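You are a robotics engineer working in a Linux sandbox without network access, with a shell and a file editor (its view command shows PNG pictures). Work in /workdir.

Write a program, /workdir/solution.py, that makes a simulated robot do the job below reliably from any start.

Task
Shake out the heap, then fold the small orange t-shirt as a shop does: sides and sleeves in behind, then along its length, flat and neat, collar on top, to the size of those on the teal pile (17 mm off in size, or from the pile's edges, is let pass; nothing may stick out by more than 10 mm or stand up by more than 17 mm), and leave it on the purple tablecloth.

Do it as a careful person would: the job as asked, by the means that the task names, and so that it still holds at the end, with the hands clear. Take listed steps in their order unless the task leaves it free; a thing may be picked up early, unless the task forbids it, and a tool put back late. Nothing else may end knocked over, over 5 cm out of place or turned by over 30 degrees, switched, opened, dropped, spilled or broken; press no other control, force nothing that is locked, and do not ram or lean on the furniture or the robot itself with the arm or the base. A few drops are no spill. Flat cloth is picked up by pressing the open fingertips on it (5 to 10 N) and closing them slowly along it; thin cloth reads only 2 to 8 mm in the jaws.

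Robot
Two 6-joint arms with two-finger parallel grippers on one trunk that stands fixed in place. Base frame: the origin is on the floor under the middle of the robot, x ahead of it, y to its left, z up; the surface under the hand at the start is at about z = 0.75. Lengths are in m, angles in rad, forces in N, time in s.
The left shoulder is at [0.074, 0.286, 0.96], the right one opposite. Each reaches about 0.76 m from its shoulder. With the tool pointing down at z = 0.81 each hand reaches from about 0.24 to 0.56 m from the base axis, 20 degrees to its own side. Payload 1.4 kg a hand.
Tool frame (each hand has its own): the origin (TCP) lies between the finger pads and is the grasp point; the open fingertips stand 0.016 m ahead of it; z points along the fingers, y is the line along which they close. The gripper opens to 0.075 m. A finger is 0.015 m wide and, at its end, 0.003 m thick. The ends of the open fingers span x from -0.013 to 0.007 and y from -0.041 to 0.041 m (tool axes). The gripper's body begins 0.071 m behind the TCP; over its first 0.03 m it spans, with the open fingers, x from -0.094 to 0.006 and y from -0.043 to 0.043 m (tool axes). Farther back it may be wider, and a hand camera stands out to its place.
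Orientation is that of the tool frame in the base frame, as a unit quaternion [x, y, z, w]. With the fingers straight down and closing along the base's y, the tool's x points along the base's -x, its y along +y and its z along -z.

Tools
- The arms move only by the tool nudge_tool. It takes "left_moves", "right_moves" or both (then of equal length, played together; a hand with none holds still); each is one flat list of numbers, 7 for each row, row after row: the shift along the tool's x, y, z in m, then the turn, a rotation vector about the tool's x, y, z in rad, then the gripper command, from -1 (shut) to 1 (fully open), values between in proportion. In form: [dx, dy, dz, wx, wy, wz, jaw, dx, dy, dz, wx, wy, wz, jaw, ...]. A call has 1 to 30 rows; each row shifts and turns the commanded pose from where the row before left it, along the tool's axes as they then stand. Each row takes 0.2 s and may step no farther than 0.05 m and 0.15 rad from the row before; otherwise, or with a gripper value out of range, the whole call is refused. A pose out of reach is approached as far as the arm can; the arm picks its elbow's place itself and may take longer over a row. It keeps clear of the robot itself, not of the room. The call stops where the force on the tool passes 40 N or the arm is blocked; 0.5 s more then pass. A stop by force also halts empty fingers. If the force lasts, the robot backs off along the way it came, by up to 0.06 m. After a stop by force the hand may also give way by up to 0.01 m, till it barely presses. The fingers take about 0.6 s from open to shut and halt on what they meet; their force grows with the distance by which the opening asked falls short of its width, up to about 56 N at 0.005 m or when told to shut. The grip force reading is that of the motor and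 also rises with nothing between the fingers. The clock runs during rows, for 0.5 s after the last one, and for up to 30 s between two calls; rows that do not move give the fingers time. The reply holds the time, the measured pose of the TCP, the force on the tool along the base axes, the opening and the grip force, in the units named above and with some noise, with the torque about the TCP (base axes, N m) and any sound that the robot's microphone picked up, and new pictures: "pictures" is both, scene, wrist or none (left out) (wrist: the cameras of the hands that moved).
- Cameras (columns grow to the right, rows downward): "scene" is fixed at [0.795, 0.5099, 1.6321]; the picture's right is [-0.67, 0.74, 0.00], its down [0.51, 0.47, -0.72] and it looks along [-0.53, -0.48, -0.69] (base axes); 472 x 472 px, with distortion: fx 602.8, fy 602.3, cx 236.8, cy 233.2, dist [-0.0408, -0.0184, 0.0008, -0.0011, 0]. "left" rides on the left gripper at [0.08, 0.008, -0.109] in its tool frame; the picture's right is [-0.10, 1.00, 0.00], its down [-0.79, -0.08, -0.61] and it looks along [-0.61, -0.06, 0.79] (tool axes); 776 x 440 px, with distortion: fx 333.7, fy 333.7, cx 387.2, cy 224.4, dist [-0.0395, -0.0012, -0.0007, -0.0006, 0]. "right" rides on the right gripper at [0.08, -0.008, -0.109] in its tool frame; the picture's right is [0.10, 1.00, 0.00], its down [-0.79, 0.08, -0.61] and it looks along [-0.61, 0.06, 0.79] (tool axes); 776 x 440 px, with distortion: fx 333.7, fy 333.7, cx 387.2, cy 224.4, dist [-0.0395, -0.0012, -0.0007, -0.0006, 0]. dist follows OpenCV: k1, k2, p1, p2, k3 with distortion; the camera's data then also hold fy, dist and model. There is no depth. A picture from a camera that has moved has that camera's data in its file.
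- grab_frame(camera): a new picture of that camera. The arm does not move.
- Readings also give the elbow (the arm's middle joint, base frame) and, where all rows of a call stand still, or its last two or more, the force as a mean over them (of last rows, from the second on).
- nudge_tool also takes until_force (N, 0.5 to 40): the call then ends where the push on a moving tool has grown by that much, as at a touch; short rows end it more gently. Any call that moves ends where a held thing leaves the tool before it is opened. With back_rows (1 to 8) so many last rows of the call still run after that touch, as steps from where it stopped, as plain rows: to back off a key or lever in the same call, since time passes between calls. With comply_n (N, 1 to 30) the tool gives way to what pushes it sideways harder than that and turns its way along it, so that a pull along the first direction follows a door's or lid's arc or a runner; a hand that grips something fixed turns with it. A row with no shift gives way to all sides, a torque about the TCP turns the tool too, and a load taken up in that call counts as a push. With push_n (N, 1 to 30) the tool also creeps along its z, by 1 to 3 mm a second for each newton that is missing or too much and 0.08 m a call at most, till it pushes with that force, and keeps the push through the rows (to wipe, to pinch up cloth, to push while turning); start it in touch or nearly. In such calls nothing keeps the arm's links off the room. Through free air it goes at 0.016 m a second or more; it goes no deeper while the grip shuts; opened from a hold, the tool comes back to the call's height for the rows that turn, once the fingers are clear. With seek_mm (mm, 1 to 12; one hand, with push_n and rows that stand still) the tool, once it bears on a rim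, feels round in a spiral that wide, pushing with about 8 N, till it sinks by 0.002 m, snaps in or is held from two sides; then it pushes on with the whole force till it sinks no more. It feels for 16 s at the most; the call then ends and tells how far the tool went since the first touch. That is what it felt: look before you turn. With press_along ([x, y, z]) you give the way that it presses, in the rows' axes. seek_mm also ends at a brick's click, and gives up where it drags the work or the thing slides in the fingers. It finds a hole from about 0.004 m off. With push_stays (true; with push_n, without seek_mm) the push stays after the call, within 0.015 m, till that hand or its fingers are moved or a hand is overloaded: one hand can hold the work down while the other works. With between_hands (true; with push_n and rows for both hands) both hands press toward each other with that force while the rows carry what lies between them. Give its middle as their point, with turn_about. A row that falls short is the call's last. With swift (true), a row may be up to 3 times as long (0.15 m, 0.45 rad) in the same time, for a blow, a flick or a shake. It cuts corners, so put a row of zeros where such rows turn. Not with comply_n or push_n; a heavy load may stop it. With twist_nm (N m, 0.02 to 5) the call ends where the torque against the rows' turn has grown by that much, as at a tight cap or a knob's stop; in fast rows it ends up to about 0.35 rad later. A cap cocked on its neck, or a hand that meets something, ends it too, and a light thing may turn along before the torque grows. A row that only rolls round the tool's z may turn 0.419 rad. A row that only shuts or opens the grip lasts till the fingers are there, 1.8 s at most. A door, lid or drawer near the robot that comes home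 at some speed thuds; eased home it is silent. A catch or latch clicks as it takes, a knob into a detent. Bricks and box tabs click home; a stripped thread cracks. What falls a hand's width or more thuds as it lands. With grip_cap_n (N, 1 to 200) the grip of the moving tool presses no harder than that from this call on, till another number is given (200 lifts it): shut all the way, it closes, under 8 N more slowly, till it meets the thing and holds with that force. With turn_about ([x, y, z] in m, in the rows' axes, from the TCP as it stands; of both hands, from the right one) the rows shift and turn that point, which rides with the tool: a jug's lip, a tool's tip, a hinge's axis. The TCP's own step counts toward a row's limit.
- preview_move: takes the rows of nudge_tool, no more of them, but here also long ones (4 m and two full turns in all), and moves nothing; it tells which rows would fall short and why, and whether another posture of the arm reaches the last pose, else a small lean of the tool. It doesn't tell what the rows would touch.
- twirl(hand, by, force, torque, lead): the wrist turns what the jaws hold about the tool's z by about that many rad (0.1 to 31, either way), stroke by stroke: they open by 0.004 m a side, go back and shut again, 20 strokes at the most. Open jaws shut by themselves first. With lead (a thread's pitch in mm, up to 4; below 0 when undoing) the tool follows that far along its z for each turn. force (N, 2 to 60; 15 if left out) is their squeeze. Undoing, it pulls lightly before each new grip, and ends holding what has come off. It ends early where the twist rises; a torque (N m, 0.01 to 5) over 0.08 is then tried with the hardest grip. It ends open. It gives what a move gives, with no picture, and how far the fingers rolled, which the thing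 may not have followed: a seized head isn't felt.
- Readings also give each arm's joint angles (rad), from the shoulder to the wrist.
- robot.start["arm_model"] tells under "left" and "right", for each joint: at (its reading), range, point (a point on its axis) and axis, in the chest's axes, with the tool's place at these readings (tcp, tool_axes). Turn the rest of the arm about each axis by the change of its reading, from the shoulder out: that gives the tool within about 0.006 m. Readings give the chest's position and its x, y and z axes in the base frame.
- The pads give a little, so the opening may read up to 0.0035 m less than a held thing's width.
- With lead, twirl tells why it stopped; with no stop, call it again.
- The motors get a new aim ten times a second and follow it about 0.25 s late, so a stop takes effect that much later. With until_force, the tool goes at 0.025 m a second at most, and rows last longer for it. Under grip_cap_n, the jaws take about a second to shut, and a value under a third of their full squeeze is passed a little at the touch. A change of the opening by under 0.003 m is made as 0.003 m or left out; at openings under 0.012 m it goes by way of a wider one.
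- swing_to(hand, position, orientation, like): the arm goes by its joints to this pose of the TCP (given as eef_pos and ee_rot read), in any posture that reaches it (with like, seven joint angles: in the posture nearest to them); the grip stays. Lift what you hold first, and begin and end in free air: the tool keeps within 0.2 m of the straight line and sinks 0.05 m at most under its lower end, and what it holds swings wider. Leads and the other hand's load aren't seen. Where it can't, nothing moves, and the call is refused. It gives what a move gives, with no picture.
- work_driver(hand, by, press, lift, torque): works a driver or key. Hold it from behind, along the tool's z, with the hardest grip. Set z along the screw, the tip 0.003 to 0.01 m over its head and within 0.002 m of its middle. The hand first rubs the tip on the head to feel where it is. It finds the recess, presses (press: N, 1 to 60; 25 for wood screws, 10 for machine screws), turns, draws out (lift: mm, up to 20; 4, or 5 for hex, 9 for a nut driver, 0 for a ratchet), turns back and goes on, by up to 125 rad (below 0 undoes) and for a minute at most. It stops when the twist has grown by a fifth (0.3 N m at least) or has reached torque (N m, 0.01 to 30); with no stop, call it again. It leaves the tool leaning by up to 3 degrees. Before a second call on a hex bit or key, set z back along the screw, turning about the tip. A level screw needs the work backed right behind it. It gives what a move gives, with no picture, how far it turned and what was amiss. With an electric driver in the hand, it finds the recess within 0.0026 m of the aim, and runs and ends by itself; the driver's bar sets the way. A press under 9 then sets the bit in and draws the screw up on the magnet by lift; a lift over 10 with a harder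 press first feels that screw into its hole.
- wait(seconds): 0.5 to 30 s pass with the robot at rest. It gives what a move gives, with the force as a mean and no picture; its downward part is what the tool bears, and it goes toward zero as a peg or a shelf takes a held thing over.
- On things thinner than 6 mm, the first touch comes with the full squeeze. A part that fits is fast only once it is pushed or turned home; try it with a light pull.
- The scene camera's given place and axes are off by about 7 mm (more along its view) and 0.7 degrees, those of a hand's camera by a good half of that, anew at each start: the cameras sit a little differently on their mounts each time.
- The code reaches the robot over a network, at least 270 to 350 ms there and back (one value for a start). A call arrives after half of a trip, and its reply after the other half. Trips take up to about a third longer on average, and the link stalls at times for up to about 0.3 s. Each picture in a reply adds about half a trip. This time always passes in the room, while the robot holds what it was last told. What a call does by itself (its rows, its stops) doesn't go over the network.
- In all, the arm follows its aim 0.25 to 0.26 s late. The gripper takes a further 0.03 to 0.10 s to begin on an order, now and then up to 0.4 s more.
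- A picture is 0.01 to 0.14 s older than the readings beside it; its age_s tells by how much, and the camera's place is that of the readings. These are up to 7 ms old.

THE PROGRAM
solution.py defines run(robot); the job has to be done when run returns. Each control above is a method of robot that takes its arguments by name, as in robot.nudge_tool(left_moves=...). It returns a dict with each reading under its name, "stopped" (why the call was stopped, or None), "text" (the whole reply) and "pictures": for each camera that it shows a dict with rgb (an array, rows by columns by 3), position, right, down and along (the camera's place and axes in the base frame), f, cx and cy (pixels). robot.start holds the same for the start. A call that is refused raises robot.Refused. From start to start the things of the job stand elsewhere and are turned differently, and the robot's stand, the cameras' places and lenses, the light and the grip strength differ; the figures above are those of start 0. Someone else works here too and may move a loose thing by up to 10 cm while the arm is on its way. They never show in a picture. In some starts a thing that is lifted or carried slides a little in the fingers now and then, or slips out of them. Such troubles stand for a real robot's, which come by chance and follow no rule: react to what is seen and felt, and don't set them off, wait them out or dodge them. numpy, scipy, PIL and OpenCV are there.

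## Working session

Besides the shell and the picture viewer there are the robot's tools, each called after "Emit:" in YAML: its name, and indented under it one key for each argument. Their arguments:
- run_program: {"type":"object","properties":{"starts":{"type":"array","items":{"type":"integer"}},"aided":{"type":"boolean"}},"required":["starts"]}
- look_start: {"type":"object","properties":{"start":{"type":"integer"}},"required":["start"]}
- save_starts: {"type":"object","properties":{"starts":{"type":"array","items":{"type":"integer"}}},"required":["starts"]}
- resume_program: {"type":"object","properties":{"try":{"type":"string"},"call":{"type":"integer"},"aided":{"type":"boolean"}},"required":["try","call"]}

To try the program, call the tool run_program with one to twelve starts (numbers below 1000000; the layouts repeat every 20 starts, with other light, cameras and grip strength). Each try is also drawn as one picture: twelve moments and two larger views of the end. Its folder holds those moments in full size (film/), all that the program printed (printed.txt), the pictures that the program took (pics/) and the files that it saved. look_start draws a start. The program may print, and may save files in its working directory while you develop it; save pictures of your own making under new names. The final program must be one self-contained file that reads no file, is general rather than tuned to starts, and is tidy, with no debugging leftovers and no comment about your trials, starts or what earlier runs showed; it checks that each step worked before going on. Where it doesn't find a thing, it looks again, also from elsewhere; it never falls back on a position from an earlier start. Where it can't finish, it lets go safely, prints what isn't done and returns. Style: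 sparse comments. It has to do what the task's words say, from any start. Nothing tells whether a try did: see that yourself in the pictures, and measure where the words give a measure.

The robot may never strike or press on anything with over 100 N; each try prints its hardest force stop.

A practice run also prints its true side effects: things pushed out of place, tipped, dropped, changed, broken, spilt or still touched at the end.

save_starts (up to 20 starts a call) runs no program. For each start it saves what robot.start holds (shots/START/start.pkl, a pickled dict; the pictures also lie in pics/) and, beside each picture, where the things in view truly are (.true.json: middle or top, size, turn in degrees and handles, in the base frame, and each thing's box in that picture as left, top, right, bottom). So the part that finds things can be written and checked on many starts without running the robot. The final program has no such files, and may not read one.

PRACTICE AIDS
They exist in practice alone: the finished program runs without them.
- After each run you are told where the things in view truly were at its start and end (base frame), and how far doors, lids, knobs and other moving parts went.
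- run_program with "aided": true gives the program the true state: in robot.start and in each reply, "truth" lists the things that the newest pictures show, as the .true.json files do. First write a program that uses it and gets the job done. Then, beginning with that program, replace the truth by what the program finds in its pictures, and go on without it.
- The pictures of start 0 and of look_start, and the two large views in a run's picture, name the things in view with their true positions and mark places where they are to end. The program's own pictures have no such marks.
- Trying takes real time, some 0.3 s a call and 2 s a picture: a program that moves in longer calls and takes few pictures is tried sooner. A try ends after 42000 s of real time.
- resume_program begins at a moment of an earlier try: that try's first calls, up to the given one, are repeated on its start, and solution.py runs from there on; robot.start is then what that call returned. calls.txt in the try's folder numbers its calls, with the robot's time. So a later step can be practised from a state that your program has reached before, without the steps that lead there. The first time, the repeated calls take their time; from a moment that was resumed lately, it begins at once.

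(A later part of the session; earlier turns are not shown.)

View /workdir/pics/scenes.png

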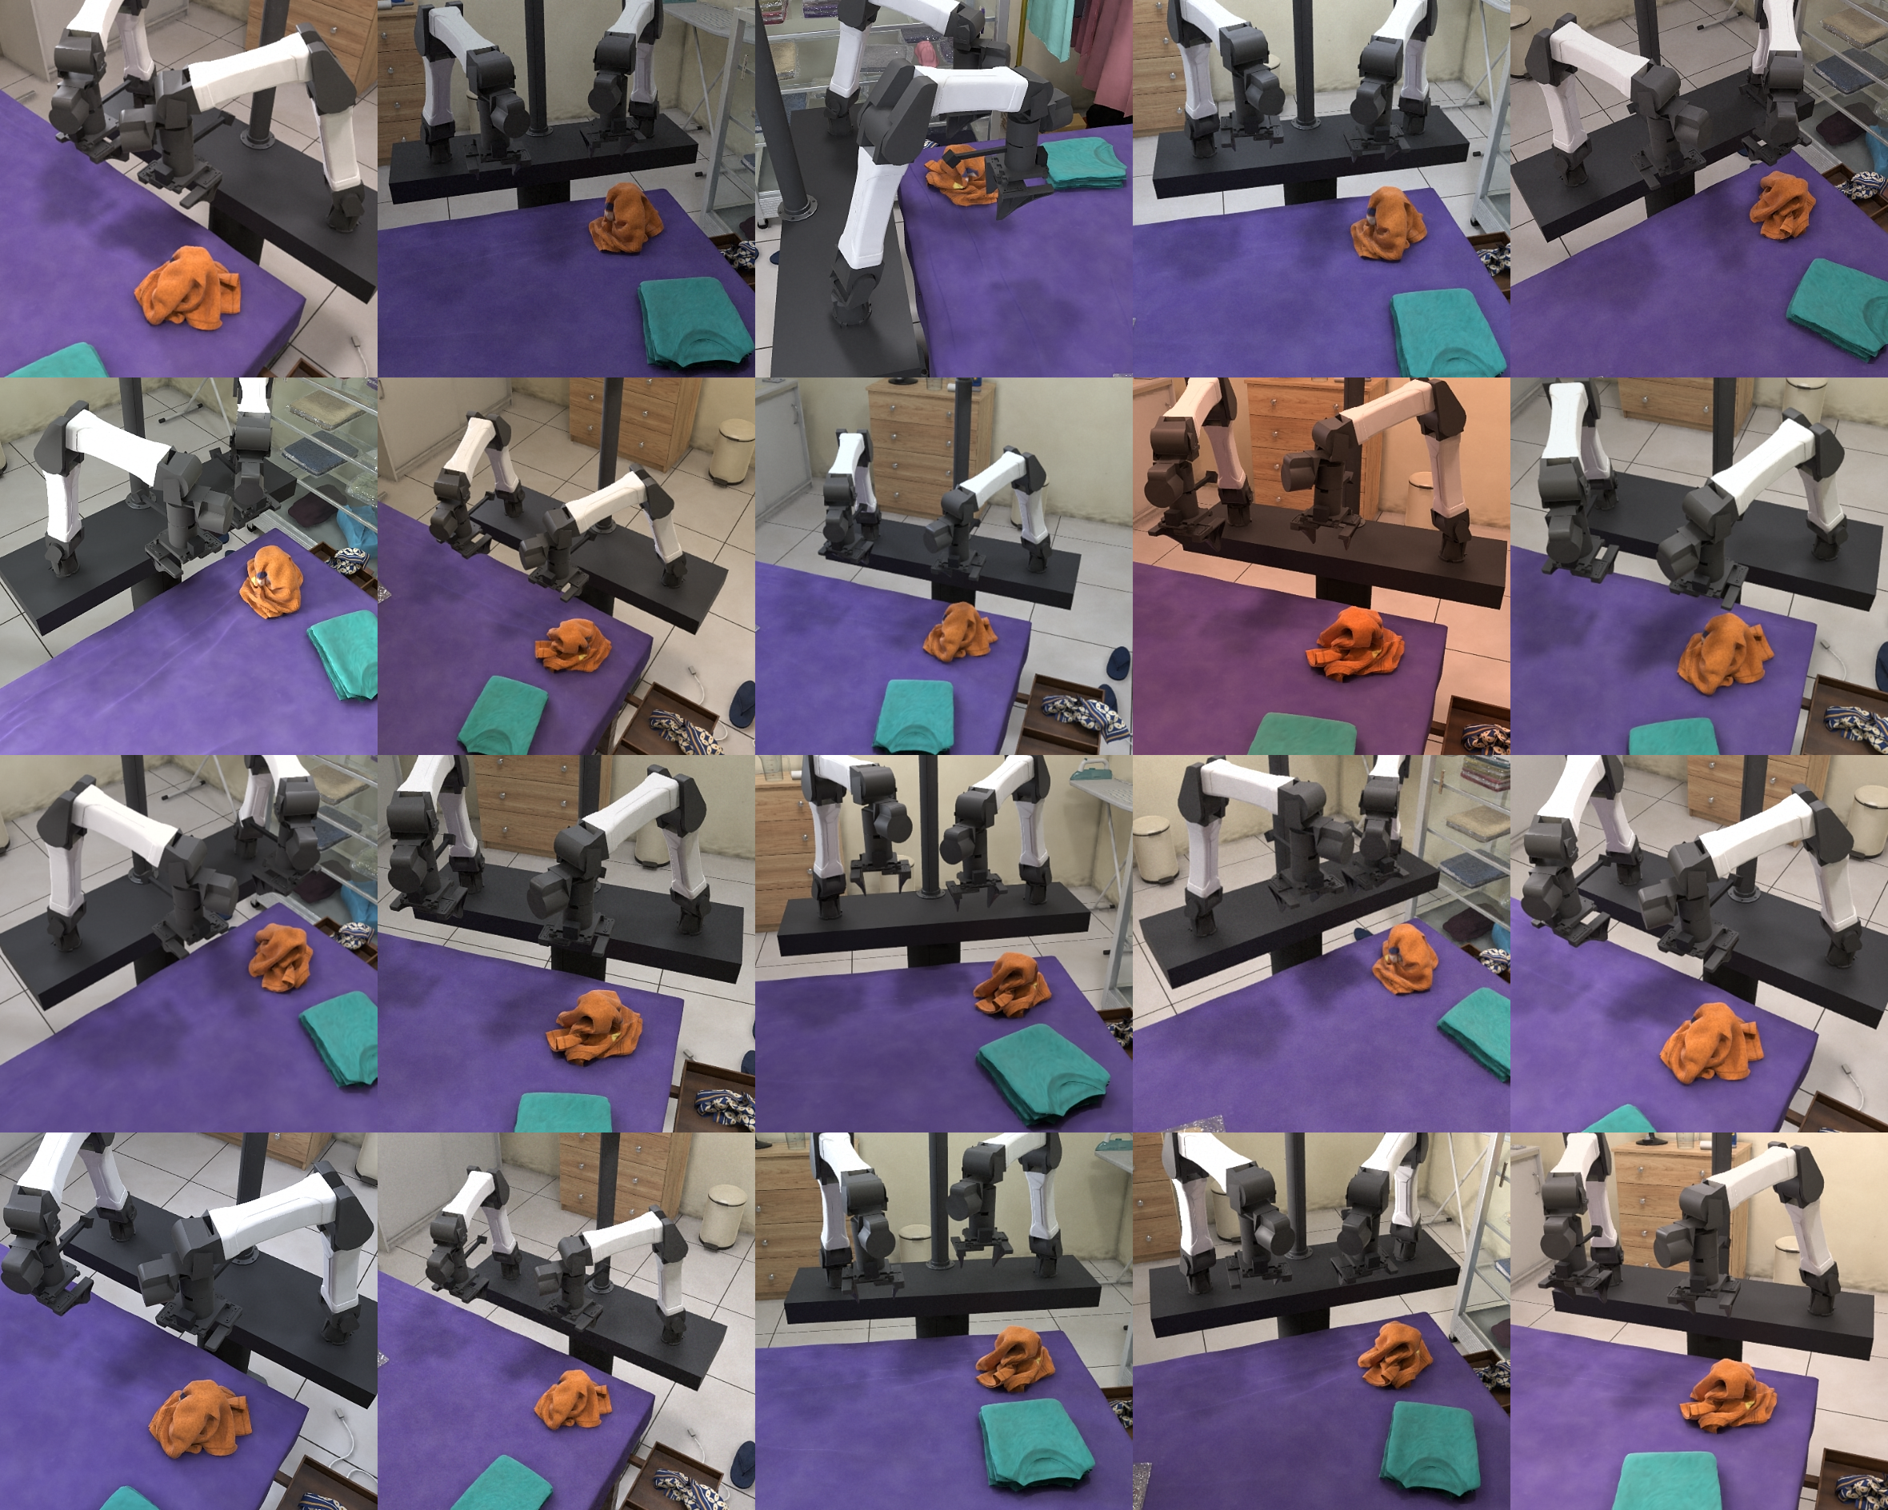

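```bash
cd /workdir; python3 -c "
import json,pickle
for i in range(20):
    th={}
    for c in ['scene','left','right']:
        for t in json.load(open(f'shots/{i}/pics/000_{c}.true.json'))['things']:
            t.pop('box',None); th[t['name']]=t
    d=pickle.load(open(f'shots/{i}/start.pkl','rb'))
    print(i, d['left_eef_pos'], d['right_eef_pos'], d['chest position'])
    for t in th.values(): print('   ',t)
"
python3 -c "
import cv2,scipy,numpy,PIL;print(cv2.__version__,scipy.__version__,numpy.__version__,PIL.__version__)
import pkgutil; print([m.name for m in pkgutil.iter_modules() if 'site-packages' in str(m.module_finder)])"; which gcc g++ cc clang; df -h /workdir /tmp
```

```text
0 [0.2672, 0.0554, 0.9608] [0.3032, -0.141, 0.9602] [-0.0001, -0.0001, 0.9601]
    {'name': 'purple tablecloth', 'top': [0.48, -0.14, 0.75], 'size': [0.91, 0.55], 'yaw': -90.0}
    {'name': 'small orange t-shirt', 'centre': [0.365, 0.132, 0.784], 'corners': [[0.468, 0.112, 0.762], [0.327, 0.242, 0.758], [0.272, 0.195, 0.779], [0.343, 0.043, 0.757]], 'top_z': 0.868, 'own_corners': [[0.435, 0.139, 0.752], [0.377, 0.129, 0.751], [0.331, 0.229, 0.751], [0.417, 0.056, 0.751]], 'lies_open': 0.2, 'neck': [0.277, 0.154, 0.752]}
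1 [0.3228, 0.0915, 0.96] [0.3529, -0.1772, 0.9602] [0.0002, -0.0, 0.9601]
    {'name': 'purple tablecloth', 'top': [0.48, -0.14, 0.75], 'size': [0.91, 0.55], 'yaw': -90.0}
    {'name': 'small orange t-shirt', 'centre': [0.365, 0.132, 0.784], 'corners': [[0.468, 0.112, 0.762], [0.327, 0.242, 0.758], [0.272, 0.195, 0.779], [0.343, 0.043, 0.757]], 'top_z': 0.868, 'own_corners': [[0.435, 0.139, 0.752], [0.377, 0.129, 0.751], [0.331, 0.229, 0.751], [0.417, 0.056, 0.751]], 'lies_open': 0.2, 'neck': [0.277, 0.154, 0.752]}
    {'name': 'folded teal t-shirt', 'centre': [0.707, 0.128, 0.76], 'size': [0.189, 0.229, 0.021], 'yaw': -104.0, 'tilt': 0, 'foot_top_z': [0.748, 0.772]}
2 [0.3143, 0.1124, 0.9604] [0.3557, -0.1722, 0.9605] [0.0001, -0.0, 0.9601]
    {'name': 'purple tablecloth', 'top': [0.48, -0.14, 0.75], 'size': [0.91, 0.55], 'yaw': -90.0}
    {'name': 'small orange t-shirt', 'centre': [0.365, 0.132, 0.784], 'corners': [[0.468, 0.112, 0.762], [0.327, 0.242, 0.758], [0.272, 0.195, 0.779], [0.343, 0.043, 0.757]], 'top_z': 0.868, 'own_corners': [[0.435, 0.139, 0.752], [0.377, 0.129, 0.751], [0.331, 0.229, 0.751], [0.417, 0.056, 0.751]], 'lies_open': 0.2, 'neck': [0.277, 0.154, 0.752]}
    {'name': 'folded teal t-shirt', 'centre': [0.709, 0.122, 0.76], 'size': [0.189, 0.229, 0.021], 'yaw': -96.0, 'tilt': 0, 'foot_top_z': [0.748, 0.772]}
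3 [0.3213, 0.0958, 0.9604] [0.2867, -0.172, 1.0063] [-0.0001, -0.0, 0.9599]
    {'name': 'purple tablecloth', 'top': [0.48, -0.14, 0.75], 'size': [0.91, 0.55], 'yaw': -90.0}
    {'name': 'small orange t-shirt', 'centre': [0.365, 0.132, 0.784], 'corners': [[0.468, 0.112, 0.762], [0.327, 0.242, 0.758], [0.272, 0.195, 0.779], [0.343, 0.043, 0.757]], 'top_z': 0.868, 'own_corners': [[0.435, 0.139, 0.752], [0.377, 0.129, 0.751], [0.331, 0.229, 0.751], [0.417, 0.056, 0.751]], 'lies_open': 0.2, 'neck': [0.277, 0.154, 0.752]}
    {'name': 'folded teal t-shirt', 'centre': [0.7, 0.127, 0.76], 'size': [0.189, 0.229, 0.021], 'yaw': -99.0, 'tilt': 0, 'foot_top_z': [0.748, 0.772]}
4 [0.3211, 0.0945, 0.9603] [0.2867, -0.1699, 1.0006] [-0.0, 0.0001, 0.9599]
    {'name': 'purple tablecloth', 'top': [0.48, -0.14, 0.75], 'size': [0.91, 0.55], 'yaw': -90.0}
    {'name': 'small orange t-shirt', 'centre': [0.375, 0.148, 0.784], 'corners': [[0.468, 0.085, 0.779], [0.397, 0.237, 0.757], [0.272, 0.168, 0.762], [0.413, 0.038, 0.758]], 'top_z': 0.868, 'own_corners': [[0.305, 0.14, 0.752], [0.363, 0.151, 0.751], [0.409, 0.051, 0.751], [0.323, 0.224, 0.751]], 'lies_open': 0.19, 'neck': [0.463, 0.126, 0.752]}
    {'name': 'folded teal t-shirt', 'centre': [0.688, 0.06, 0.76], 'size': [0.189, 0.229, 0.021], 'yaw': -64.0, 'tilt': 0, 'foot_top_z': [0.748, 0.772]}
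5 [0.2688, 0.0534, 0.9834] [0.3001, -0.1464, 0.9867] [-0.0, -0.0001, 0.96]
    {'name': 'purple tablecloth', 'top': [0.48, -0.14, 0.75], 'size': [0.91, 0.55], 'yaw': -90.0}
    {'name': 'small orange t-shirt', 'centre': [0.365, 0.132, 0.784], 'corners': [[0.468, 0.112, 0.762], [0.327, 0.242, 0.758], [0.272, 0.195, 0.779], [0.343, 0.043, 0.757]], 'top_z': 0.868, 'own_corners': [[0.435, 0.139, 0.752], [0.377, 0.129, 0.751], [0.331, 0.229, 0.751], [0.417, 0.056, 0.751]], 'lies_open': 0.2, 'neck': [0.277, 0.154, 0.752]}
    {'name': 'folded teal t-shirt', 'centre': [0.656, 0.129, 0.76], 'size': [0.189, 0.229, 0.021], 'yaw': -113.0, 'tilt': 0, 'foot_top_z': [0.748, 0.772]}
6 [0.3217, 0.0942, 0.9602] [0.3334, -0.2119, 0.9603] [0.0001, -0.0001, 0.9601]
    {'name': 'purple tablecloth', 'top': [0.48, -0.14, 0.75], 'size': [0.91, 0.55], 'yaw': -90.0}
    {'name': 'small orange t-shirt', 'centre': [0.375, 0.148, 0.784], 'corners': [[0.468, 0.085, 0.779], [0.397, 0.237, 0.757], [0.272, 0.168, 0.762], [0.413, 0.038, 0.758]], 'top_z': 0.868, 'own_corners': [[0.305, 0.14, 0.752], [0.363, 0.151, 0.751], [0.409, 0.051, 0.751], [0.323, 0.224, 0.751]], 'lies_open': 0.19, 'neck': [0.463, 0.126, 0.752]}
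    {'name': 'folded teal t-shirt', 'centre': [0.666, 0.12, 0.76], 'size': [0.189, 0.229, 0.021], 'yaw': -79.0, 'tilt': 0, 'foot_top_z': [0.748, 0.772]}
7 [0.3132, 0.1188, 0.96] [0.34, -0.2015, 0.9604] [0.0001, -0.0, 0.9602]
    {'name': 'purple tablecloth', 'top': [0.48, -0.14, 0.75], 'size': [0.91, 0.55], 'yaw': -90.0}
    {'name': 'small orange t-shirt', 'centre': [0.365, 0.132, 0.784], 'corners': [[0.468, 0.112, 0.762], [0.327, 0.242, 0.758], [0.272, 0.195, 0.779], [0.343, 0.043, 0.757]], 'top_z': 0.868, 'own_corners': [[0.435, 0.139, 0.752], [0.377, 0.129, 0.751], [0.331, 0.229, 0.751], [0.417, 0.056, 0.751]], 'lies_open': 0.2, 'neck': [0.277, 0.154, 0.752]}
    {'name': 'folded teal t-shirt', 'centre': [0.685, 0.122, 0.76], 'size': [0.189, 0.229, 0.021], 'yaw': -77.0, 'tilt': 0, 'foot_top_z': [0.748, 0.772]}
8 [0.2671, 0.0561, 0.9604] [0.3711, -0.2186, 0.9603] [-0.0, -0.0, 0.9599]
    {'name': 'purple tablecloth', 'top': [0.48, -0.14, 0.75], 'size': [0.91, 0.55], 'yaw': -90.0}
    {'name': 'small orange t-shirt', 'centre': [0.375, 0.148, 0.784], 'corners': [[0.468, 0.085, 0.779], [0.397, 0.237, 0.757], [0.272, 0.168, 0.762], [0.413, 0.038, 0.758]], 'top_z': 0.868, 'own_corners': [[0.305, 0.14, 0.752], [0.363, 0.151, 0.751], [0.409, 0.051, 0.751], [0.323, 0.224, 0.751]], 'lies_open': 0.19, 'neck': [0.463, 0.126, 0.752]}
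9 [0.3204, 0.094, 0.9606] [0.3556, -0.1705, 0.9607] [0.0, 0.0001, 0.9599]
    {'name': 'purple tablecloth', 'top': [0.48, -0.14, 0.75], 'size': [0.91, 0.55], 'yaw': -90.0}
    {'name': 'small orange t-shirt', 'centre': [0.365, 0.132, 0.784], 'corners': [[0.468, 0.112, 0.762], [0.327, 0.242, 0.758], [0.272, 0.195, 0.779], [0.343, 0.043, 0.757]], 'top_z': 0.868, 'own_corners': [[0.435, 0.139, 0.752], [0.377, 0.129, 0.751], [0.331, 0.229, 0.751], [0.417, 0.056, 0.751]], 'lies_open': 0.2, 'neck': [0.277, 0.154, 0.752]}
    {'name': 'folded teal t-shirt', 'centre': [0.661, 0.115, 0.76], 'size': [0.189, 0.229, 0.021], 'yaw': -66.0, 'tilt': 0, 'foot_top_z': [0.748, 0.772]}
10 [0.3105, 0.1229, 0.993] [0.3042, -0.137, 0.9603] [-0.0001, -0.0, 0.96]
    {'name': 'purple tablecloth', 'top': [0.48, -0.14, 0.75], 'size': [0.91, 0.55], 'yaw': -90.0}
    {'name': 'small orange t-shirt', 'centre': [0.375, 0.148, 0.784], 'corners': [[0.468, 0.085, 0.779], [0.397, 0.237, 0.757], [0.272, 0.168, 0.762], [0.413, 0.038, 0.758]], 'top_z': 0.868, 'own_corners': [[0.305, 0.14, 0.752], [0.363, 0.151, 0.751], [0.409, 0.051, 0.751], [0.323, 0.224, 0.751]], 'lies_open': 0.19, 'neck': [0.463, 0.126, 0.752]}
    {'name': 'folded teal t-shirt', 'centre': [0.657, 0.086, 0.76], 'size': [0.189, 0.229, 0.021], 'yaw': -109.0, 'tilt': 0, 'foot_top_z': [0.748, 0.772]}
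11 [0.3219, 0.0895, 0.9606] [0.3323, -0.2143, 0.9853] [0.0, 0.0, 0.9603]
    {'name': 'purple tablecloth', 'top': [0.48, -0.14, 0.75], 'size': [0.91, 0.55], 'yaw': -90.0}
    {'name': 'small orange t-shirt', 'centre': [0.375, 0.148, 0.784], 'corners': [[0.468, 0.085, 0.779], [0.397, 0.237, 0.757], [0.272, 0.168, 0.762], [0.413, 0.038, 0.758]], 'top_z': 0.868, 'own_corners': [[0.305, 0.14, 0.752], [0.363, 0.151, 0.751], [0.409, 0.051, 0.751], [0.323, 0.224, 0.751]], 'lies_open': 0.19, 'neck': [0.463, 0.126, 0.752]}
    {'name': 'folded teal t-shirt', 'centre': [0.671, 0.159, 0.76], 'size': [0.189, 0.229, 0.021], 'yaw': -79.0, 'tilt': 0, 'foot_top_z': [0.748, 0.772]}
12 [0.2667, 0.0588, 0.9605] [0.2943, -0.1569, 1.022] [0.0001, 0.0001, 0.9602]
    {'name': 'purple tablecloth', 'top': [0.48, -0.14, 0.75], 'size': [0.91, 0.55], 'yaw': -90.0}
    {'name': 'small orange t-shirt', 'centre': [0.375, 0.148, 0.784], 'corners': [[0.468, 0.085, 0.779], [0.397, 0.237, 0.757], [0.272, 0.168, 0.762], [0.413, 0.038, 0.758]], 'top_z': 0.868, 'own_corners': [[0.305, 0.14, 0.752], [0.363, 0.151, 0.751], [0.409, 0.051, 0.751], [0.323, 0.224, 0.751]], 'lies_open': 0.19, 'neck': [0.463, 0.126, 0.752]}
    {'name': 'folded teal t-shirt', 'centre': [0.667, 0.115, 0.76], 'size': [0.189, 0.229, 0.021], 'yaw': -73.0, 'tilt': 0, 'foot_top_z': [0.748, 0.772]}
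13 [0.2677, 0.054, 0.9819] [0.2972, -0.1511, 1.0258] [-0.0001, -0.0001, 0.96]
    {'name': 'purple tablecloth', 'top': [0.48, -0.14, 0.75], 'size': [0.91, 0.55], 'yaw': -90.0}
    {'name': 'small orange t-shirt', 'centre': [0.365, 0.132, 0.784], 'corners': [[0.468, 0.112, 0.762], [0.327, 0.242, 0.758], [0.272, 0.195, 0.779], [0.343, 0.043, 0.757]], 'top_z': 0.868, 'own_corners': [[0.435, 0.139, 0.752], [0.377, 0.129, 0.751], [0.331, 0.229, 0.751], [0.417, 0.056, 0.751]], 'lies_open': 0.2, 'neck': [0.277, 0.154, 0.752]}
14 [0.2664, 0.0607, 0.9607] [0.3542, -0.1744, 0.9604] [-0.0, 0.0001, 0.9601]
    {'name': 'purple tablecloth', 'top': [0.48, -0.14, 0.75], 'size': [0.91, 0.55], 'yaw': -90.0}
    {'name': 'small orange t-shirt', 'centre': [0.365, 0.132, 0.784], 'corners': [[0.468, 0.112, 0.762], [0.327, 0.242, 0.758], [0.272, 0.195, 0.779], [0.343, 0.043, 0.757]], 'top_z': 0.868, 'own_corners': [[0.435, 0.139, 0.752], [0.377, 0.129, 0.751], [0.331, 0.229, 0.751], [0.417, 0.056, 0.751]], 'lies_open': 0.2, 'neck': [0.277, 0.154, 0.752]}
15 [0.2595, 0.0844, 0.9902] [0.3359, -0.2075, 0.9605] [-0.0, 0.0, 0.9599]
    {'name': 'purple tablecloth', 'top': [0.48, -0.14, 0.75], 'size': [0.91, 0.55], 'yaw': -90.0}
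    {'name': 'small orange t-shirt', 'centre': [0.365, 0.132, 0.784], 'corners': [[0.468, 0.112, 0.762], [0.327, 0.242, 0.758], [0.272, 0.195, 0.779], [0.343, 0.043, 0.757]], 'top_z': 0.868, 'own_corners': [[0.435, 0.139, 0.752], [0.377, 0.129, 0.751], [0.331, 0.229, 0.751], [0.417, 0.056, 0.751]], 'lies_open': 0.2, 'neck': [0.277, 0.154, 0.752]}
16 [0.258, 0.0949, 1.0022] [0.3232, -0.2266, 1.0043] [-0.0003, -0.0, 0.9599]
    {'name': 'purple tablecloth', 'top': [0.48, -0.14, 0.75], 'size': [0.91, 0.55], 'yaw': -90.0}
    {'name': 'small orange t-shirt', 'centre': [0.365, 0.132, 0.784], 'corners': [[0.468, 0.112, 0.762], [0.327, 0.242, 0.758], [0.272, 0.195, 0.779], [0.343, 0.043, 0.757]], 'top_z': 0.868, 'own_corners': [[0.435, 0.139, 0.752], [0.377, 0.129, 0.751], [0.331, 0.229, 0.751], [0.417, 0.056, 0.751]], 'lies_open': 0.2, 'neck': [0.277, 0.154, 0.752]}
17 [0.2662, 0.0596, 0.9941] [0.3518, -0.1793, 0.9604] [0.0, 0.0001, 0.96]
    {'name': 'purple tablecloth', 'top': [0.48, -0.14, 0.75], 'size': [0.91, 0.55], 'yaw': -90.0}
    {'name': 'small orange t-shirt', 'centre': [0.375, 0.148, 0.784], 'corners': [[0.468, 0.085, 0.779], [0.397, 0.237, 0.757], [0.272, 0.168, 0.762], [0.413, 0.038, 0.758]], 'top_z': 0.868, 'own_corners': [[0.305, 0.14, 0.752], [0.363, 0.151, 0.751], [0.409, 0.051, 0.751], [0.323, 0.224, 0.751]], 'lies_open': 0.19, 'neck': [0.463, 0.126, 0.752]}
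    {'name': 'folded teal t-shirt', 'centre': [0.648, 0.106, 0.76], 'size': [0.189, 0.229, 0.021], 'yaw': -92.0, 'tilt': 0, 'foot_top_z': [0.748, 0.772]}
18 [0.2668, 0.0582, 0.9606] [0.2844, -0.1747, 1.0004] [0.0001, 0.0001, 0.9599]
    {'name': 'purple tablecloth', 'top': [0.48, -0.14, 0.75], 'size': [0.91, 0.55], 'yaw': -90.0}
    {'name': 'small orange t-shirt', 'centre': [0.375, 0.148, 0.784], 'corners': [[0.468, 0.085, 0.779], [0.397, 0.237, 0.757], [0.272, 0.168, 0.762], [0.413, 0.038, 0.758]], 'top_z': 0.868, 'own_corners': [[0.305, 0.14, 0.752], [0.363, 0.151, 0.751], [0.409, 0.051, 0.751], [0.323, 0.224, 0.751]], 'lies_open': 0.19, 'neck': [0.463, 0.126, 0.752]}
    {'name': 'folded teal t-shirt', 'centre': [0.652, 0.099, 0.76], 'size': [0.189, 0.229, 0.021], 'yaw': -121.0, 'tilt': 0, 'foot_top_z': [0.748, 0.772]}
19 [0.3238, 0.0821, 0.9606] [0.3408, -0.1997, 0.9603] [0.0001, 0.0001, 0.9599]
    {'name': 'purple tablecloth', 'top': [0.48, -0.14, 0.75], 'size': [0.91, 0.55], 'yaw': -90.0}
    {'name': 'small orange t-shirt', 'centre': [0.375, 0.148, 0.784], 'corners': [[0.468, 0.085, 0.779], [0.397, 0.237, 0.757], [0.272, 0.168, 0.762], [0.413, 0.038, 0.758]], 'top_z': 0.868, 'own_corners': [[0.305, 0.14, 0.752], [0.363, 0.151, 0.751], [0.409, 0.051, 0.751], [0.323, 0.224, 0.751]], 'lies_open': 0.19, 'neck': [0.463, 0.126, 0.752]}
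    {'name': 'folded teal t-shirt', 'centre': [0.684, 0.114, 0.76], 'size': [0.189, 0.229, 0.021], 'yaw': -74.0, 'tilt': 0, 'foot_top_z': [0.748, 0.772]}
4.12.0 1.16.1 2.3.5 12.3.0
['OpenGL', 'PIL', 'absl', 'etils', 'fsspec', 'glfw', 'importlib_resources', 'mujoco', 'numpy', 'scipy', 'typing_extensions', 'zipp']
Filesystem      Size  Used Avail Use% Mounted on
/dev/vda        252G  1.4G   80G   2% /
/dev/vda        252G  1.4G   80G   2% /which: no gcc in (/usr/local/sbin:/usr/local/bin:/usr/sbin:/usr/bin:/sbin:/bin)
which: no g++ in (/usr/local/sbin:/usr/local/bin:/usr/sbin:/usr/bin:/sbin:/bin)
which: no cc in (/usr/local/sbin:/usr/local/bin:/usr/sbin:/usr/bin:/sbin:/bin)
which: no clang in (/usr/local/sbin:/usr/local/bin:/usr/sbin:/usr/bin:/sbin:/bin)
```

```bash
cd /workdir; python3 -c "
from PIL import Image
im=Image.new('RGB',(776*4,440*5))
for i in range(20):
    im.paste(Image.open(f'shots/{i}/pics/000_left.png'),((i%4)*776,(i//4)*440))
im.resize((2000,1418)).save('pics/lefts.png')
"
```

```text
(no output)
```

View /workdir/pics/lefts.png

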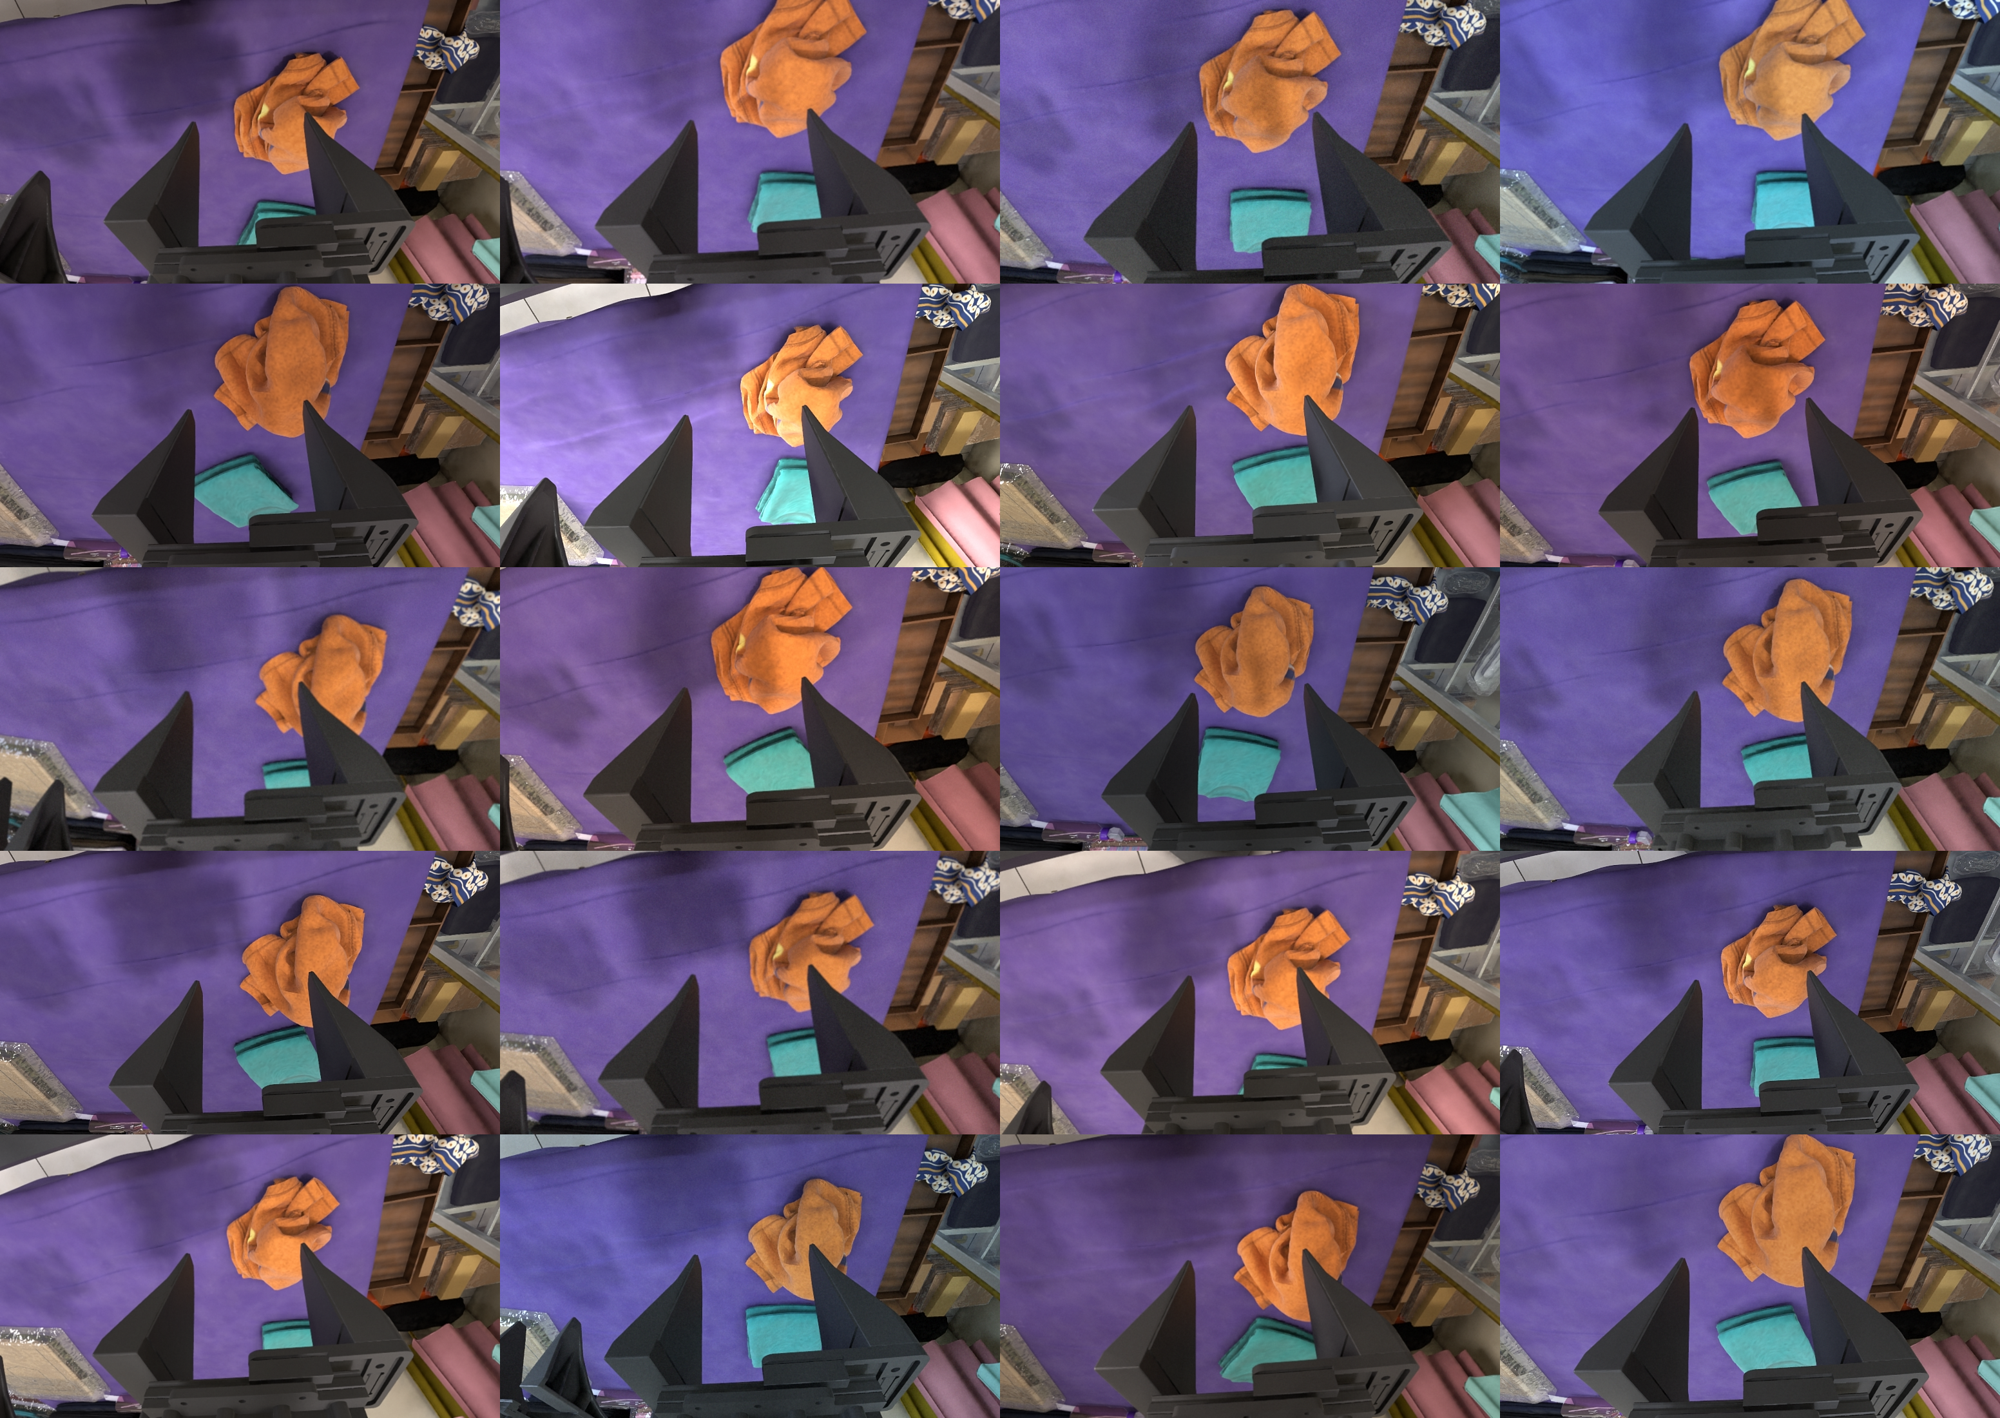

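```bash
mkdir -p /workdir/dev && cd /workdir/dev && cat > kin.py <<'EOF'
import numpy as np, pickle
from scipy.spatial.transform import Rotation as Rot
from scipy.optimize import least_squares
d=pickle.load(open('/workdir/shots/0/start.pkl','rb'))
AM=d['arm_model']; CH=np.array(d['chest position'])
def fk(h,q,pts=False):
    m=AM[h]; R=np.eye(3); t=np.zeros(3); P=[]
    for i in range(7):
        a=np.array(m['axis'][i]); p=np.array(m['point'][i])
        P.append(R@p+t+CH)
        if not a.any(): continue
        r=Rot.from_rotvec(a/np.linalg.norm(a)*(q[i]-m['at'][i])).as_matrix()
        t=R@(p-r@p)+t; R=R@r
    p=R@np.array(m['tcp'])+t+CH; T=R@np.array(m['tool_axes']).T
    return (p,T,P) if pts else (p,T)
def ik(h,p,T,q0=None):
    m=AM[h]; idx=[0,1,3,4,5,6]
    lo=np.array(m['range'])[idx,0]; hi=np.array(m['range'])[idx,1]
    q=np.array(m['at'] if q0 is None else q0,float)
    def f(x):
        q[idx]=x; a,b=fk(h,q)
        return np.r_[a-p,0.2*Rot.from_matrix(b@T.T).as_rotvec()]
    r=least_squares(f,np.clip(q[idx],lo+1e-4,hi-1e-4),bounds=(lo,hi),max_nfev=40)
    q[idx]=r.x
    return q,np.linalg.norm(r.fun)
DOWN=np.diag([-1.,1,-1])
def ori(yaw=0,pitch=0):
    return Rot.from_euler('z',yaw).as_matrix()@Rot.from_euler('y',-pitch).as_matrix()@DOWN
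if __name__=='__main__':
    np.set_printoptions(precision=4,suppress=True)
    for h in AM:
        p,T,P=fk(h,[0,0,0,np.pi/2,0,np.pi/2,0],True); print(p,T,np.array(P),sep='\n')
    for pitch in [0,20,40,60,90]:
        print('pitch',pitch)
        for z in [0.765,0.85,0.95,1.05,1.1,1.15,1.2,1.3,1.4,1.5]:
            ok=[round(r,2) for r in np.arange(0.06,0.8,0.02) if ik('left',np.array([0.06+r,0.3,z]),ori(0,np.radians(pitch)))[1]<1e-3]
            print('  z',z,(ok[0],ok[-1]) if ok else None)
EOF
time python3 kin.py
```

```text
[0.5652 0.3    1.2401]
[[ 0.     -0.      1.    ]
 [-0.0001  1.      0.    ]
 [-1.     -0.      0.    ]]
[[0.0599 0.2999 0.9192]
 [0.0799 0.2999 0.9601]
 [0.0799 0.2999 0.9601]
 [0.0799 0.2999 1.2241]
 [0.3249 0.2999 1.2841]
 [0.3989 0.2999 1.3236]
 [0.4341 0.2999 1.2841]]
[ 0.5652 -0.3     1.2401]
[[ 0.0002  0.0001  1.    ]
 [-0.      1.     -0.0001]
 [-1.     -0.      0.0002]]
[[ 0.0599 -0.3001  0.9192]
 [ 0.0799 -0.3001  0.9601]
 [ 0.0799 -0.3001  0.9601]
 [ 0.0799 -0.3001  1.2241]
 [ 0.3249 -0.3     1.2842]
 [ 0.3989 -0.3001  1.3237]
 [ 0.4342 -0.3001  1.2841]]
pitch 0
  z 0.765 (np.float64(0.06), np.float64(0.48))
  z 0.85 (np.float64(0.06), np.float64(0.46))
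  z 0.95 (np.float64(0.06), np.float64(0.4))
  z 1.05 None
  z 1.1 None
  z 1.15 None
  z 1.2 None
  z 1.3 None
  z 1.4 None
  z 1.5 None
pitch 20
  z 0.765 (np.float64(0.14), np.float64(0.56))
  z 0.85 (np.float64(0.06), np.float64(0.56))
  z 0.95 (np.float64(0.06), np.float64(0.52))
  z 1.05 (np.float64(0.1), np.float64(0.44))
  z 1.1 (np.float64(0.2), np.float64(0.36))
  z 1.15 None
  z 1.2 None
  z 1.3 None
  z 1.4 None
  z 1.5 None
pitch 40
  z 0.765 (np.float64(0.24), np.float64(0.64))
  z 0.85 (np.float64(0.12), np.float64(0.64))
  z 0.95 (np.float64(0.06), np.float64(0.6))
  z 1.05 (np.float64(0.06), np.float64(0.56))
  z 1.1 (np.float64(0.1), np.float64(0.52))
  z 1.15 (np.float64(0.14), np.float64(0.46))
  z 1.2 (np.float64(0.22), np.float64(0.36))
  z 1.3 None
  z 1.4 None
  z 1.5 None
pitch 60
  z 0.765 (np.float64(0.32), np.float64(0.72))
  z 0.85 (np.float64(0.28), np.float64(0.72))
  z 0.95 (np.float64(0.16), np.float64(0.7))
  z 1.05 (np.float64(0.06), np.float64(0.66))
  z 1.1 (np.float64(0.06), np.float64(0.62))
  z 1.15 (np.float64(0.06), np.float64(0.58))
  z 1.2 (np.float64(0.08), np.float64(0.52))
  z 1.3 (np.float64(0.24), np.float64(0.34))
  z 1.4 None
  z 1.5 None
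pitch 90
  z 0.765 (np.float64(0.58), np.float64(0.74))
  z 0.85 (np.float64(0.54), np.float64(0.76))
  z 0.95 (np.float64(0.34), np.float64(0.76))
  z 1.05 (np.float64(0.22), np.float64(0.74))
  z 1.1 (np.float64(0.18), np.float64(0.74))
  z 1.15 (np.float64(0.12), np.float64(0.72))
  z 1.2 (np.float64(0.06), np.float64(0.68))
  z 1.3 (np.float64(0.06), np.float64(0.6))
  z 1.4 (np.float64(0.1), np.float64(0.44))
  z 1.5 None
real	0m52.700s
user	0m52.668s
sys	0m0.076s
```

```bash
cd /workdir && cat > dev/base0.py <<'EOF'
import time, pickle
import numpy as np, cv2
from scipy.spatial.transform import Rotation as Rot
np.set_printoptions(precision=4,suppress=True,linewidth=200)
DOWN=np.diag([-1.,1,-1])
H=('left','right')
def ori(yaw=0,pitch=0,roll=0):
    return Rot.from_euler('z',yaw,degrees=True).as_matrix()@Rot.from_euler('y',-pitch,degrees=True).as_matrix()@DOWN@Rot.from_euler('z',roll,degrees=True).as_matrix()
class Bot:
    def __init__(s,robot):
        s.r=robot; s.last=robot.start; s.log=[]
        s.cmd={h:s.pose(h) for h in H}
        s.jaw={h:(1. if s.last[h+'_width']>0.03 else -1.) for h in H}
        s.t0=time.time()
    def pose(s,h):
        return np.array(s.last[h+'_eef_pos']),Rot.from_quat(s.last[h+'_ee_rot']).as_matrix()
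    def note(s,r,tag=''):
        s.last=r; s.log.append((tag,r))
        o=f"[{time.time()-s.t0:6.0f}|{r['time']:6.1f}] {tag} stop={r['stopped']}"
        for h in H:
            p,R=s.pose(h)
            o+=f"\n    {h[0]} p={p} e={(p-s.cmd[h][0])*1000} er={np.degrees(Rot.from_matrix(R@s.cmd[h][1].T).as_rotvec()).round(1)} F={r[h+'_wrist_force']} w={r[h+'_width']} g={r[h+'_grip_force']}"
        print(o)
        if r.get('truth'): print('    truth',r['truth'])
    def move(s,left=None,right=None,jaw={},step=0.04,still=0,tag='',**kw):
        goal={h:g for h,g in zip(H,(left,right)) if g is not None}
        for h in jaw: goal.setdefault(h,s.cmd[h])
        s.jaw.update(jaw)
        n=1
        for h,(p,R) in goal.items():
            n=max(n,int(np.ceil(np.linalg.norm(np.array(p)-s.cmd[h][0])/step)),int(np.ceil(Rot.from_matrix(s.cmd[h][1].T@R).magnitude()/0.14)))
        rows={}
        for h,(p,R) in goal.items():
            p=np.array(p,float);p0,R0=s.cmd[h]; w=Rot.from_matrix(R0.T@R).as_rotvec()/n; L=[]
            for i in range(n):
                Ri=R0@Rot.from_rotvec(w*i).as_matrix()
                L.append([*(Ri.T@(p-p0)/n),*w,s.jaw[h]])
            L+=[[0]*6+[s.jaw[h]]]*still
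            rows[h]=L; s.cmd[h]=(p,R)
        N=n+still
        for a in range(0,N,30):
            k=dict(kw)
            if a+30<N: k.pop('pictures',None)
            r=s.r.nudge_tool(**{h+'_moves':[float(x) for x in np.ravel(L[a:a+30])] for h,L in rows.items()},**k)
            if r['stopped']: break
        s.note(r,tag); return r
    def save(s):
        pickle.dump(s.log,open('log.pkl','wb'))
EOF
cat dev/base0.py - > solution.py <<'EOF'
def run(robot):
    b=Bot(robot)
    try:
        print(robot.start.get('truth'))
        r=b.move(([0.3,0.12,1.08],ori(0,25)),([0.3,-0.25,1.08],ori(0,25)),pictures='both',tag='look'); print(r['text'])
        r=b.move(b.cmd['left'],b.cmd['right'],tag='still')
        r=b.move(b.cmd['left'],b.cmd['right'],tag='still')
        r=b.move(([0.36,0.135,0.92],ori(0,0)),([0.35,-0.3,0.99],ori(0,0)),pictures='both',tag='above')
        r=b.move(([0.36,0.135,0.81],ori(0,0)),step=0.02,pictures='both',tag='down')
        r=b.move(jaw={'left':-1},still=2,tag='close'); print(r['text'])
        r=b.move(([0.38,0.1,1.0],ori(-15,20)),pictures='both',tag='lift'); print(r['text'])
        r=b.move(([0.42,0.05,1.3],ori(-35,85)),([0.3,-0.3,1.05],ori(60,50)),pictures='both',tag='lift2',still=3); print(r['text'])
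    finally:
        b.save()
EOF
```

```text
(no output)
```

Emit:
run_program:
  starts: [1]
  aided: true

```text
start 1: the program ran to its end; ended at 21 s after 8 calls; force stops 0; side effects: tee child is still touched; picture: runs/003_start1/film.png
truly, at the start (base frame, m): purple tablecloth top [0.48, -0.14, 0.75], turned -90.0 degrees; small orange t-shirt middle [0.365, 0.132, 0.784], its own corners (two of the hem, then the upper outer ends) [[0.435, 0.139, 0.752], [0.377, 0.129, 0.751], [0.331, 0.229, 0.751], [0.417, 0.056, 0.751]], the middle of its top edge [0.277, 0.154, 0.752], 20% lying open; folded teal t-shirt middle [0.711, 0.139, 0.781], turned -102.0 degrees; folded teal t-shirt middle [0.707, 0.128, 0.76], turned -104.0 degrees
truly, at the end (base frame, m): purple tablecloth top [0.48, -0.14, 0.75], turned -90.0 degrees; small orange t-shirt middle [0.453, 0.016, 1.256], its own corners (two of the hem, then the upper outer ends) [[0.518, -0.006, 1.197], [0.454, -0.008, 1.265], [0.495, 0.046, 1.164], [0.507, -0.036, 1.165]], the middle of its top edge [0.444, 0.028, 1.159], 12% lying open
.128, 0.76], 'size': [0.189, 0.229, 0.021], 'yaw': -104.0, 'tilt': 0, 'foot_top_z': [0.748, 0.772]}]
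time: 16.8
left_eef_pos: [0.3806, 0.0979, 0.9966]
left_ee_rot: [0.122, 0.978, -0.027, 0.169]
left_wrist_force: [0.4, -0.3, -2.0]
left_ft_torque: [-0.1, 0.01, 0.07]
left_width: 0.0077
left_grip_force: 21.0
left_joint angles: [0.571, 0.265, 0.0, 1.454, 1.093, 1.667, 0.305]
left_elbow: [0.1349, 0.252, 1.2151]
right_eef_pos: [0.3493, -0.2993, 0.9905]
right_ee_rot: [0.004, 1.0, -0.003, 0.001]
right_wrist_force: [-0.4, 0.3, -1.1]
right_ft_torque: [0.02, -0.02, -0.02]
right_width: 0.0749
right_grip_force: 0.0
right_joint angles: [0.003, 0.232, 0.0, 1.522, 1.384, 1.576, 0.012]
right_elbow: [0.1409, -0.3, 1.217]
left joints allow a turn about the tool's z of: [2.443, -1.745]
chest position: [0.0002, -0.0, 0.9601]
chest axes: [[1.0, 0.0, 0.0], [0.0, 1.0, 0.0], [0.0, 0.0, 1.0]]
[   147|  20.5] lift2 stop=None
    l p=[0.4213 0.0521 1.2914] e=[ 1.3  2.1 -8.6] er=[0.5 1.4 1. ] F=[0.2, -1.4, -1.2] w=0.0074 g=21.6
    r p=[ 0.2992 -0.3001  1.0497] e=[-0.8 -0.1 -0.3] er=[-0.3  0.3 -0.2] F=[-1.4, 1.0, -1.4] w=0.0749 g=0.0
    truth [{'name': 'purple tablecloth', 'top': [0.48, -0.14, 0.75], 'size': [0.91, 0.55], 'yaw': -90.0}, {'name': 'small orange t-shirt', 'centre': [0.453, 0.015, 1.256], 'corners': [[0.522, -0.039, 1.182], [0.529, 0.077, 1.238], [0.386, 0.067, 1.278], [0.412, -0.058, 1.177]], 'top_z': 1.342, 'own_corners': [[0.517, -0.009, 1.197], [0.454, -0.01, 1.265], [0.496, 0.042, 1.163], [0.506, -0.04, 1.166]], 'lies_open': 0.13, 'neck': [0.445, 0.024, 1.159]}]
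time: 20.5
left_eef_pos: [0.4213, 0.0521, 1.2914]
left_ee_rot: [0.216, 0.714, -0.197, 0.636]
left_wrist_force: [0.2, -1.4, -1.2]
left_mean force: [-0.14, -0.65, -0.82]
left_ft_torque: [-0.03, 0.01, 0.07]
left_width: 0.0074
left_grip_force: 21.6
left_joint angles: [0.604, -0.098, 0.0, 1.323, 0.459, 1.58, 0.007]
left_elbow: [0.055, 0.303, 1.2229]
right_eef_pos: [0.2992, -0.3001, 1.0497]
right_ee_rot: [-0.452, 0.787, 0.21, 0.363]
right_wrist_force: [-1.4, 1.0, -1.4]
right_mean force: [0.05, 0.98, -0.78]
right_ft_torque: [-0.03, 0.02, -0.02]
right_width: 0.0749
right_grip_force: 0.0
right_joint angles: [-0.421, -0.262, 0.0, 1.874, 1.405, 0.712, -1.407]
right_elbow: [0.016, -0.28, 1.2149]
left joints allow a turn about the tool's z of: [1.92, -1.92]
right joints allow a turn about the tool's z of: [3.84, -0.524]
chest position: [0.0002, -0.0, 0.9601]
chest axes: [[1.0, 0.0, 0.0], [0.0, 1.0, 0.0], [0.0, 0.0, 1.0]]
```

```bash
ls -R /workdir/runs | head -80
```

```text
/workdir/runs:
002_start1
003_start1

/workdir/runs/002_start1:
pics

/workdir/runs/002_start1/pics:
000_left.json
000_left.png
000_right.json
000_right.png
000_scene.json
000_scene.png

/workdir/runs/003_start1:
calls.txt
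film
film.png
log.pkl
pics
printed.txt
solution.py

/workdir/runs/003_start1/film:
00_0s.png
01_2s.png
02_2s.png
03_6s.png
04_8s.png
05_8s.png
06_15s.png
07_15s.png
08_17s.png
09_20s.png
10_20s.png
11_21s.png

/workdir/runs/003_start1/pics:
000_left.json
000_left.png
000_right.json
000_right.png
000_scene.json
000_scene.png
001_left.json
001_left.png
001_right.json
001_right.png
001_scene.json
001_scene.png
004_left.json
004_left.png
004_right.json
004_right.png
004_scene.json
004_scene.png
005_left.json
005_left.png
005_scene.json
005_scene.png
008_left.json
008_left.png
008_scene.json
008_scene.png
009_left.json
009_left.png
009_right.json
009_right.png
009_scene.json
009_scene.png
```

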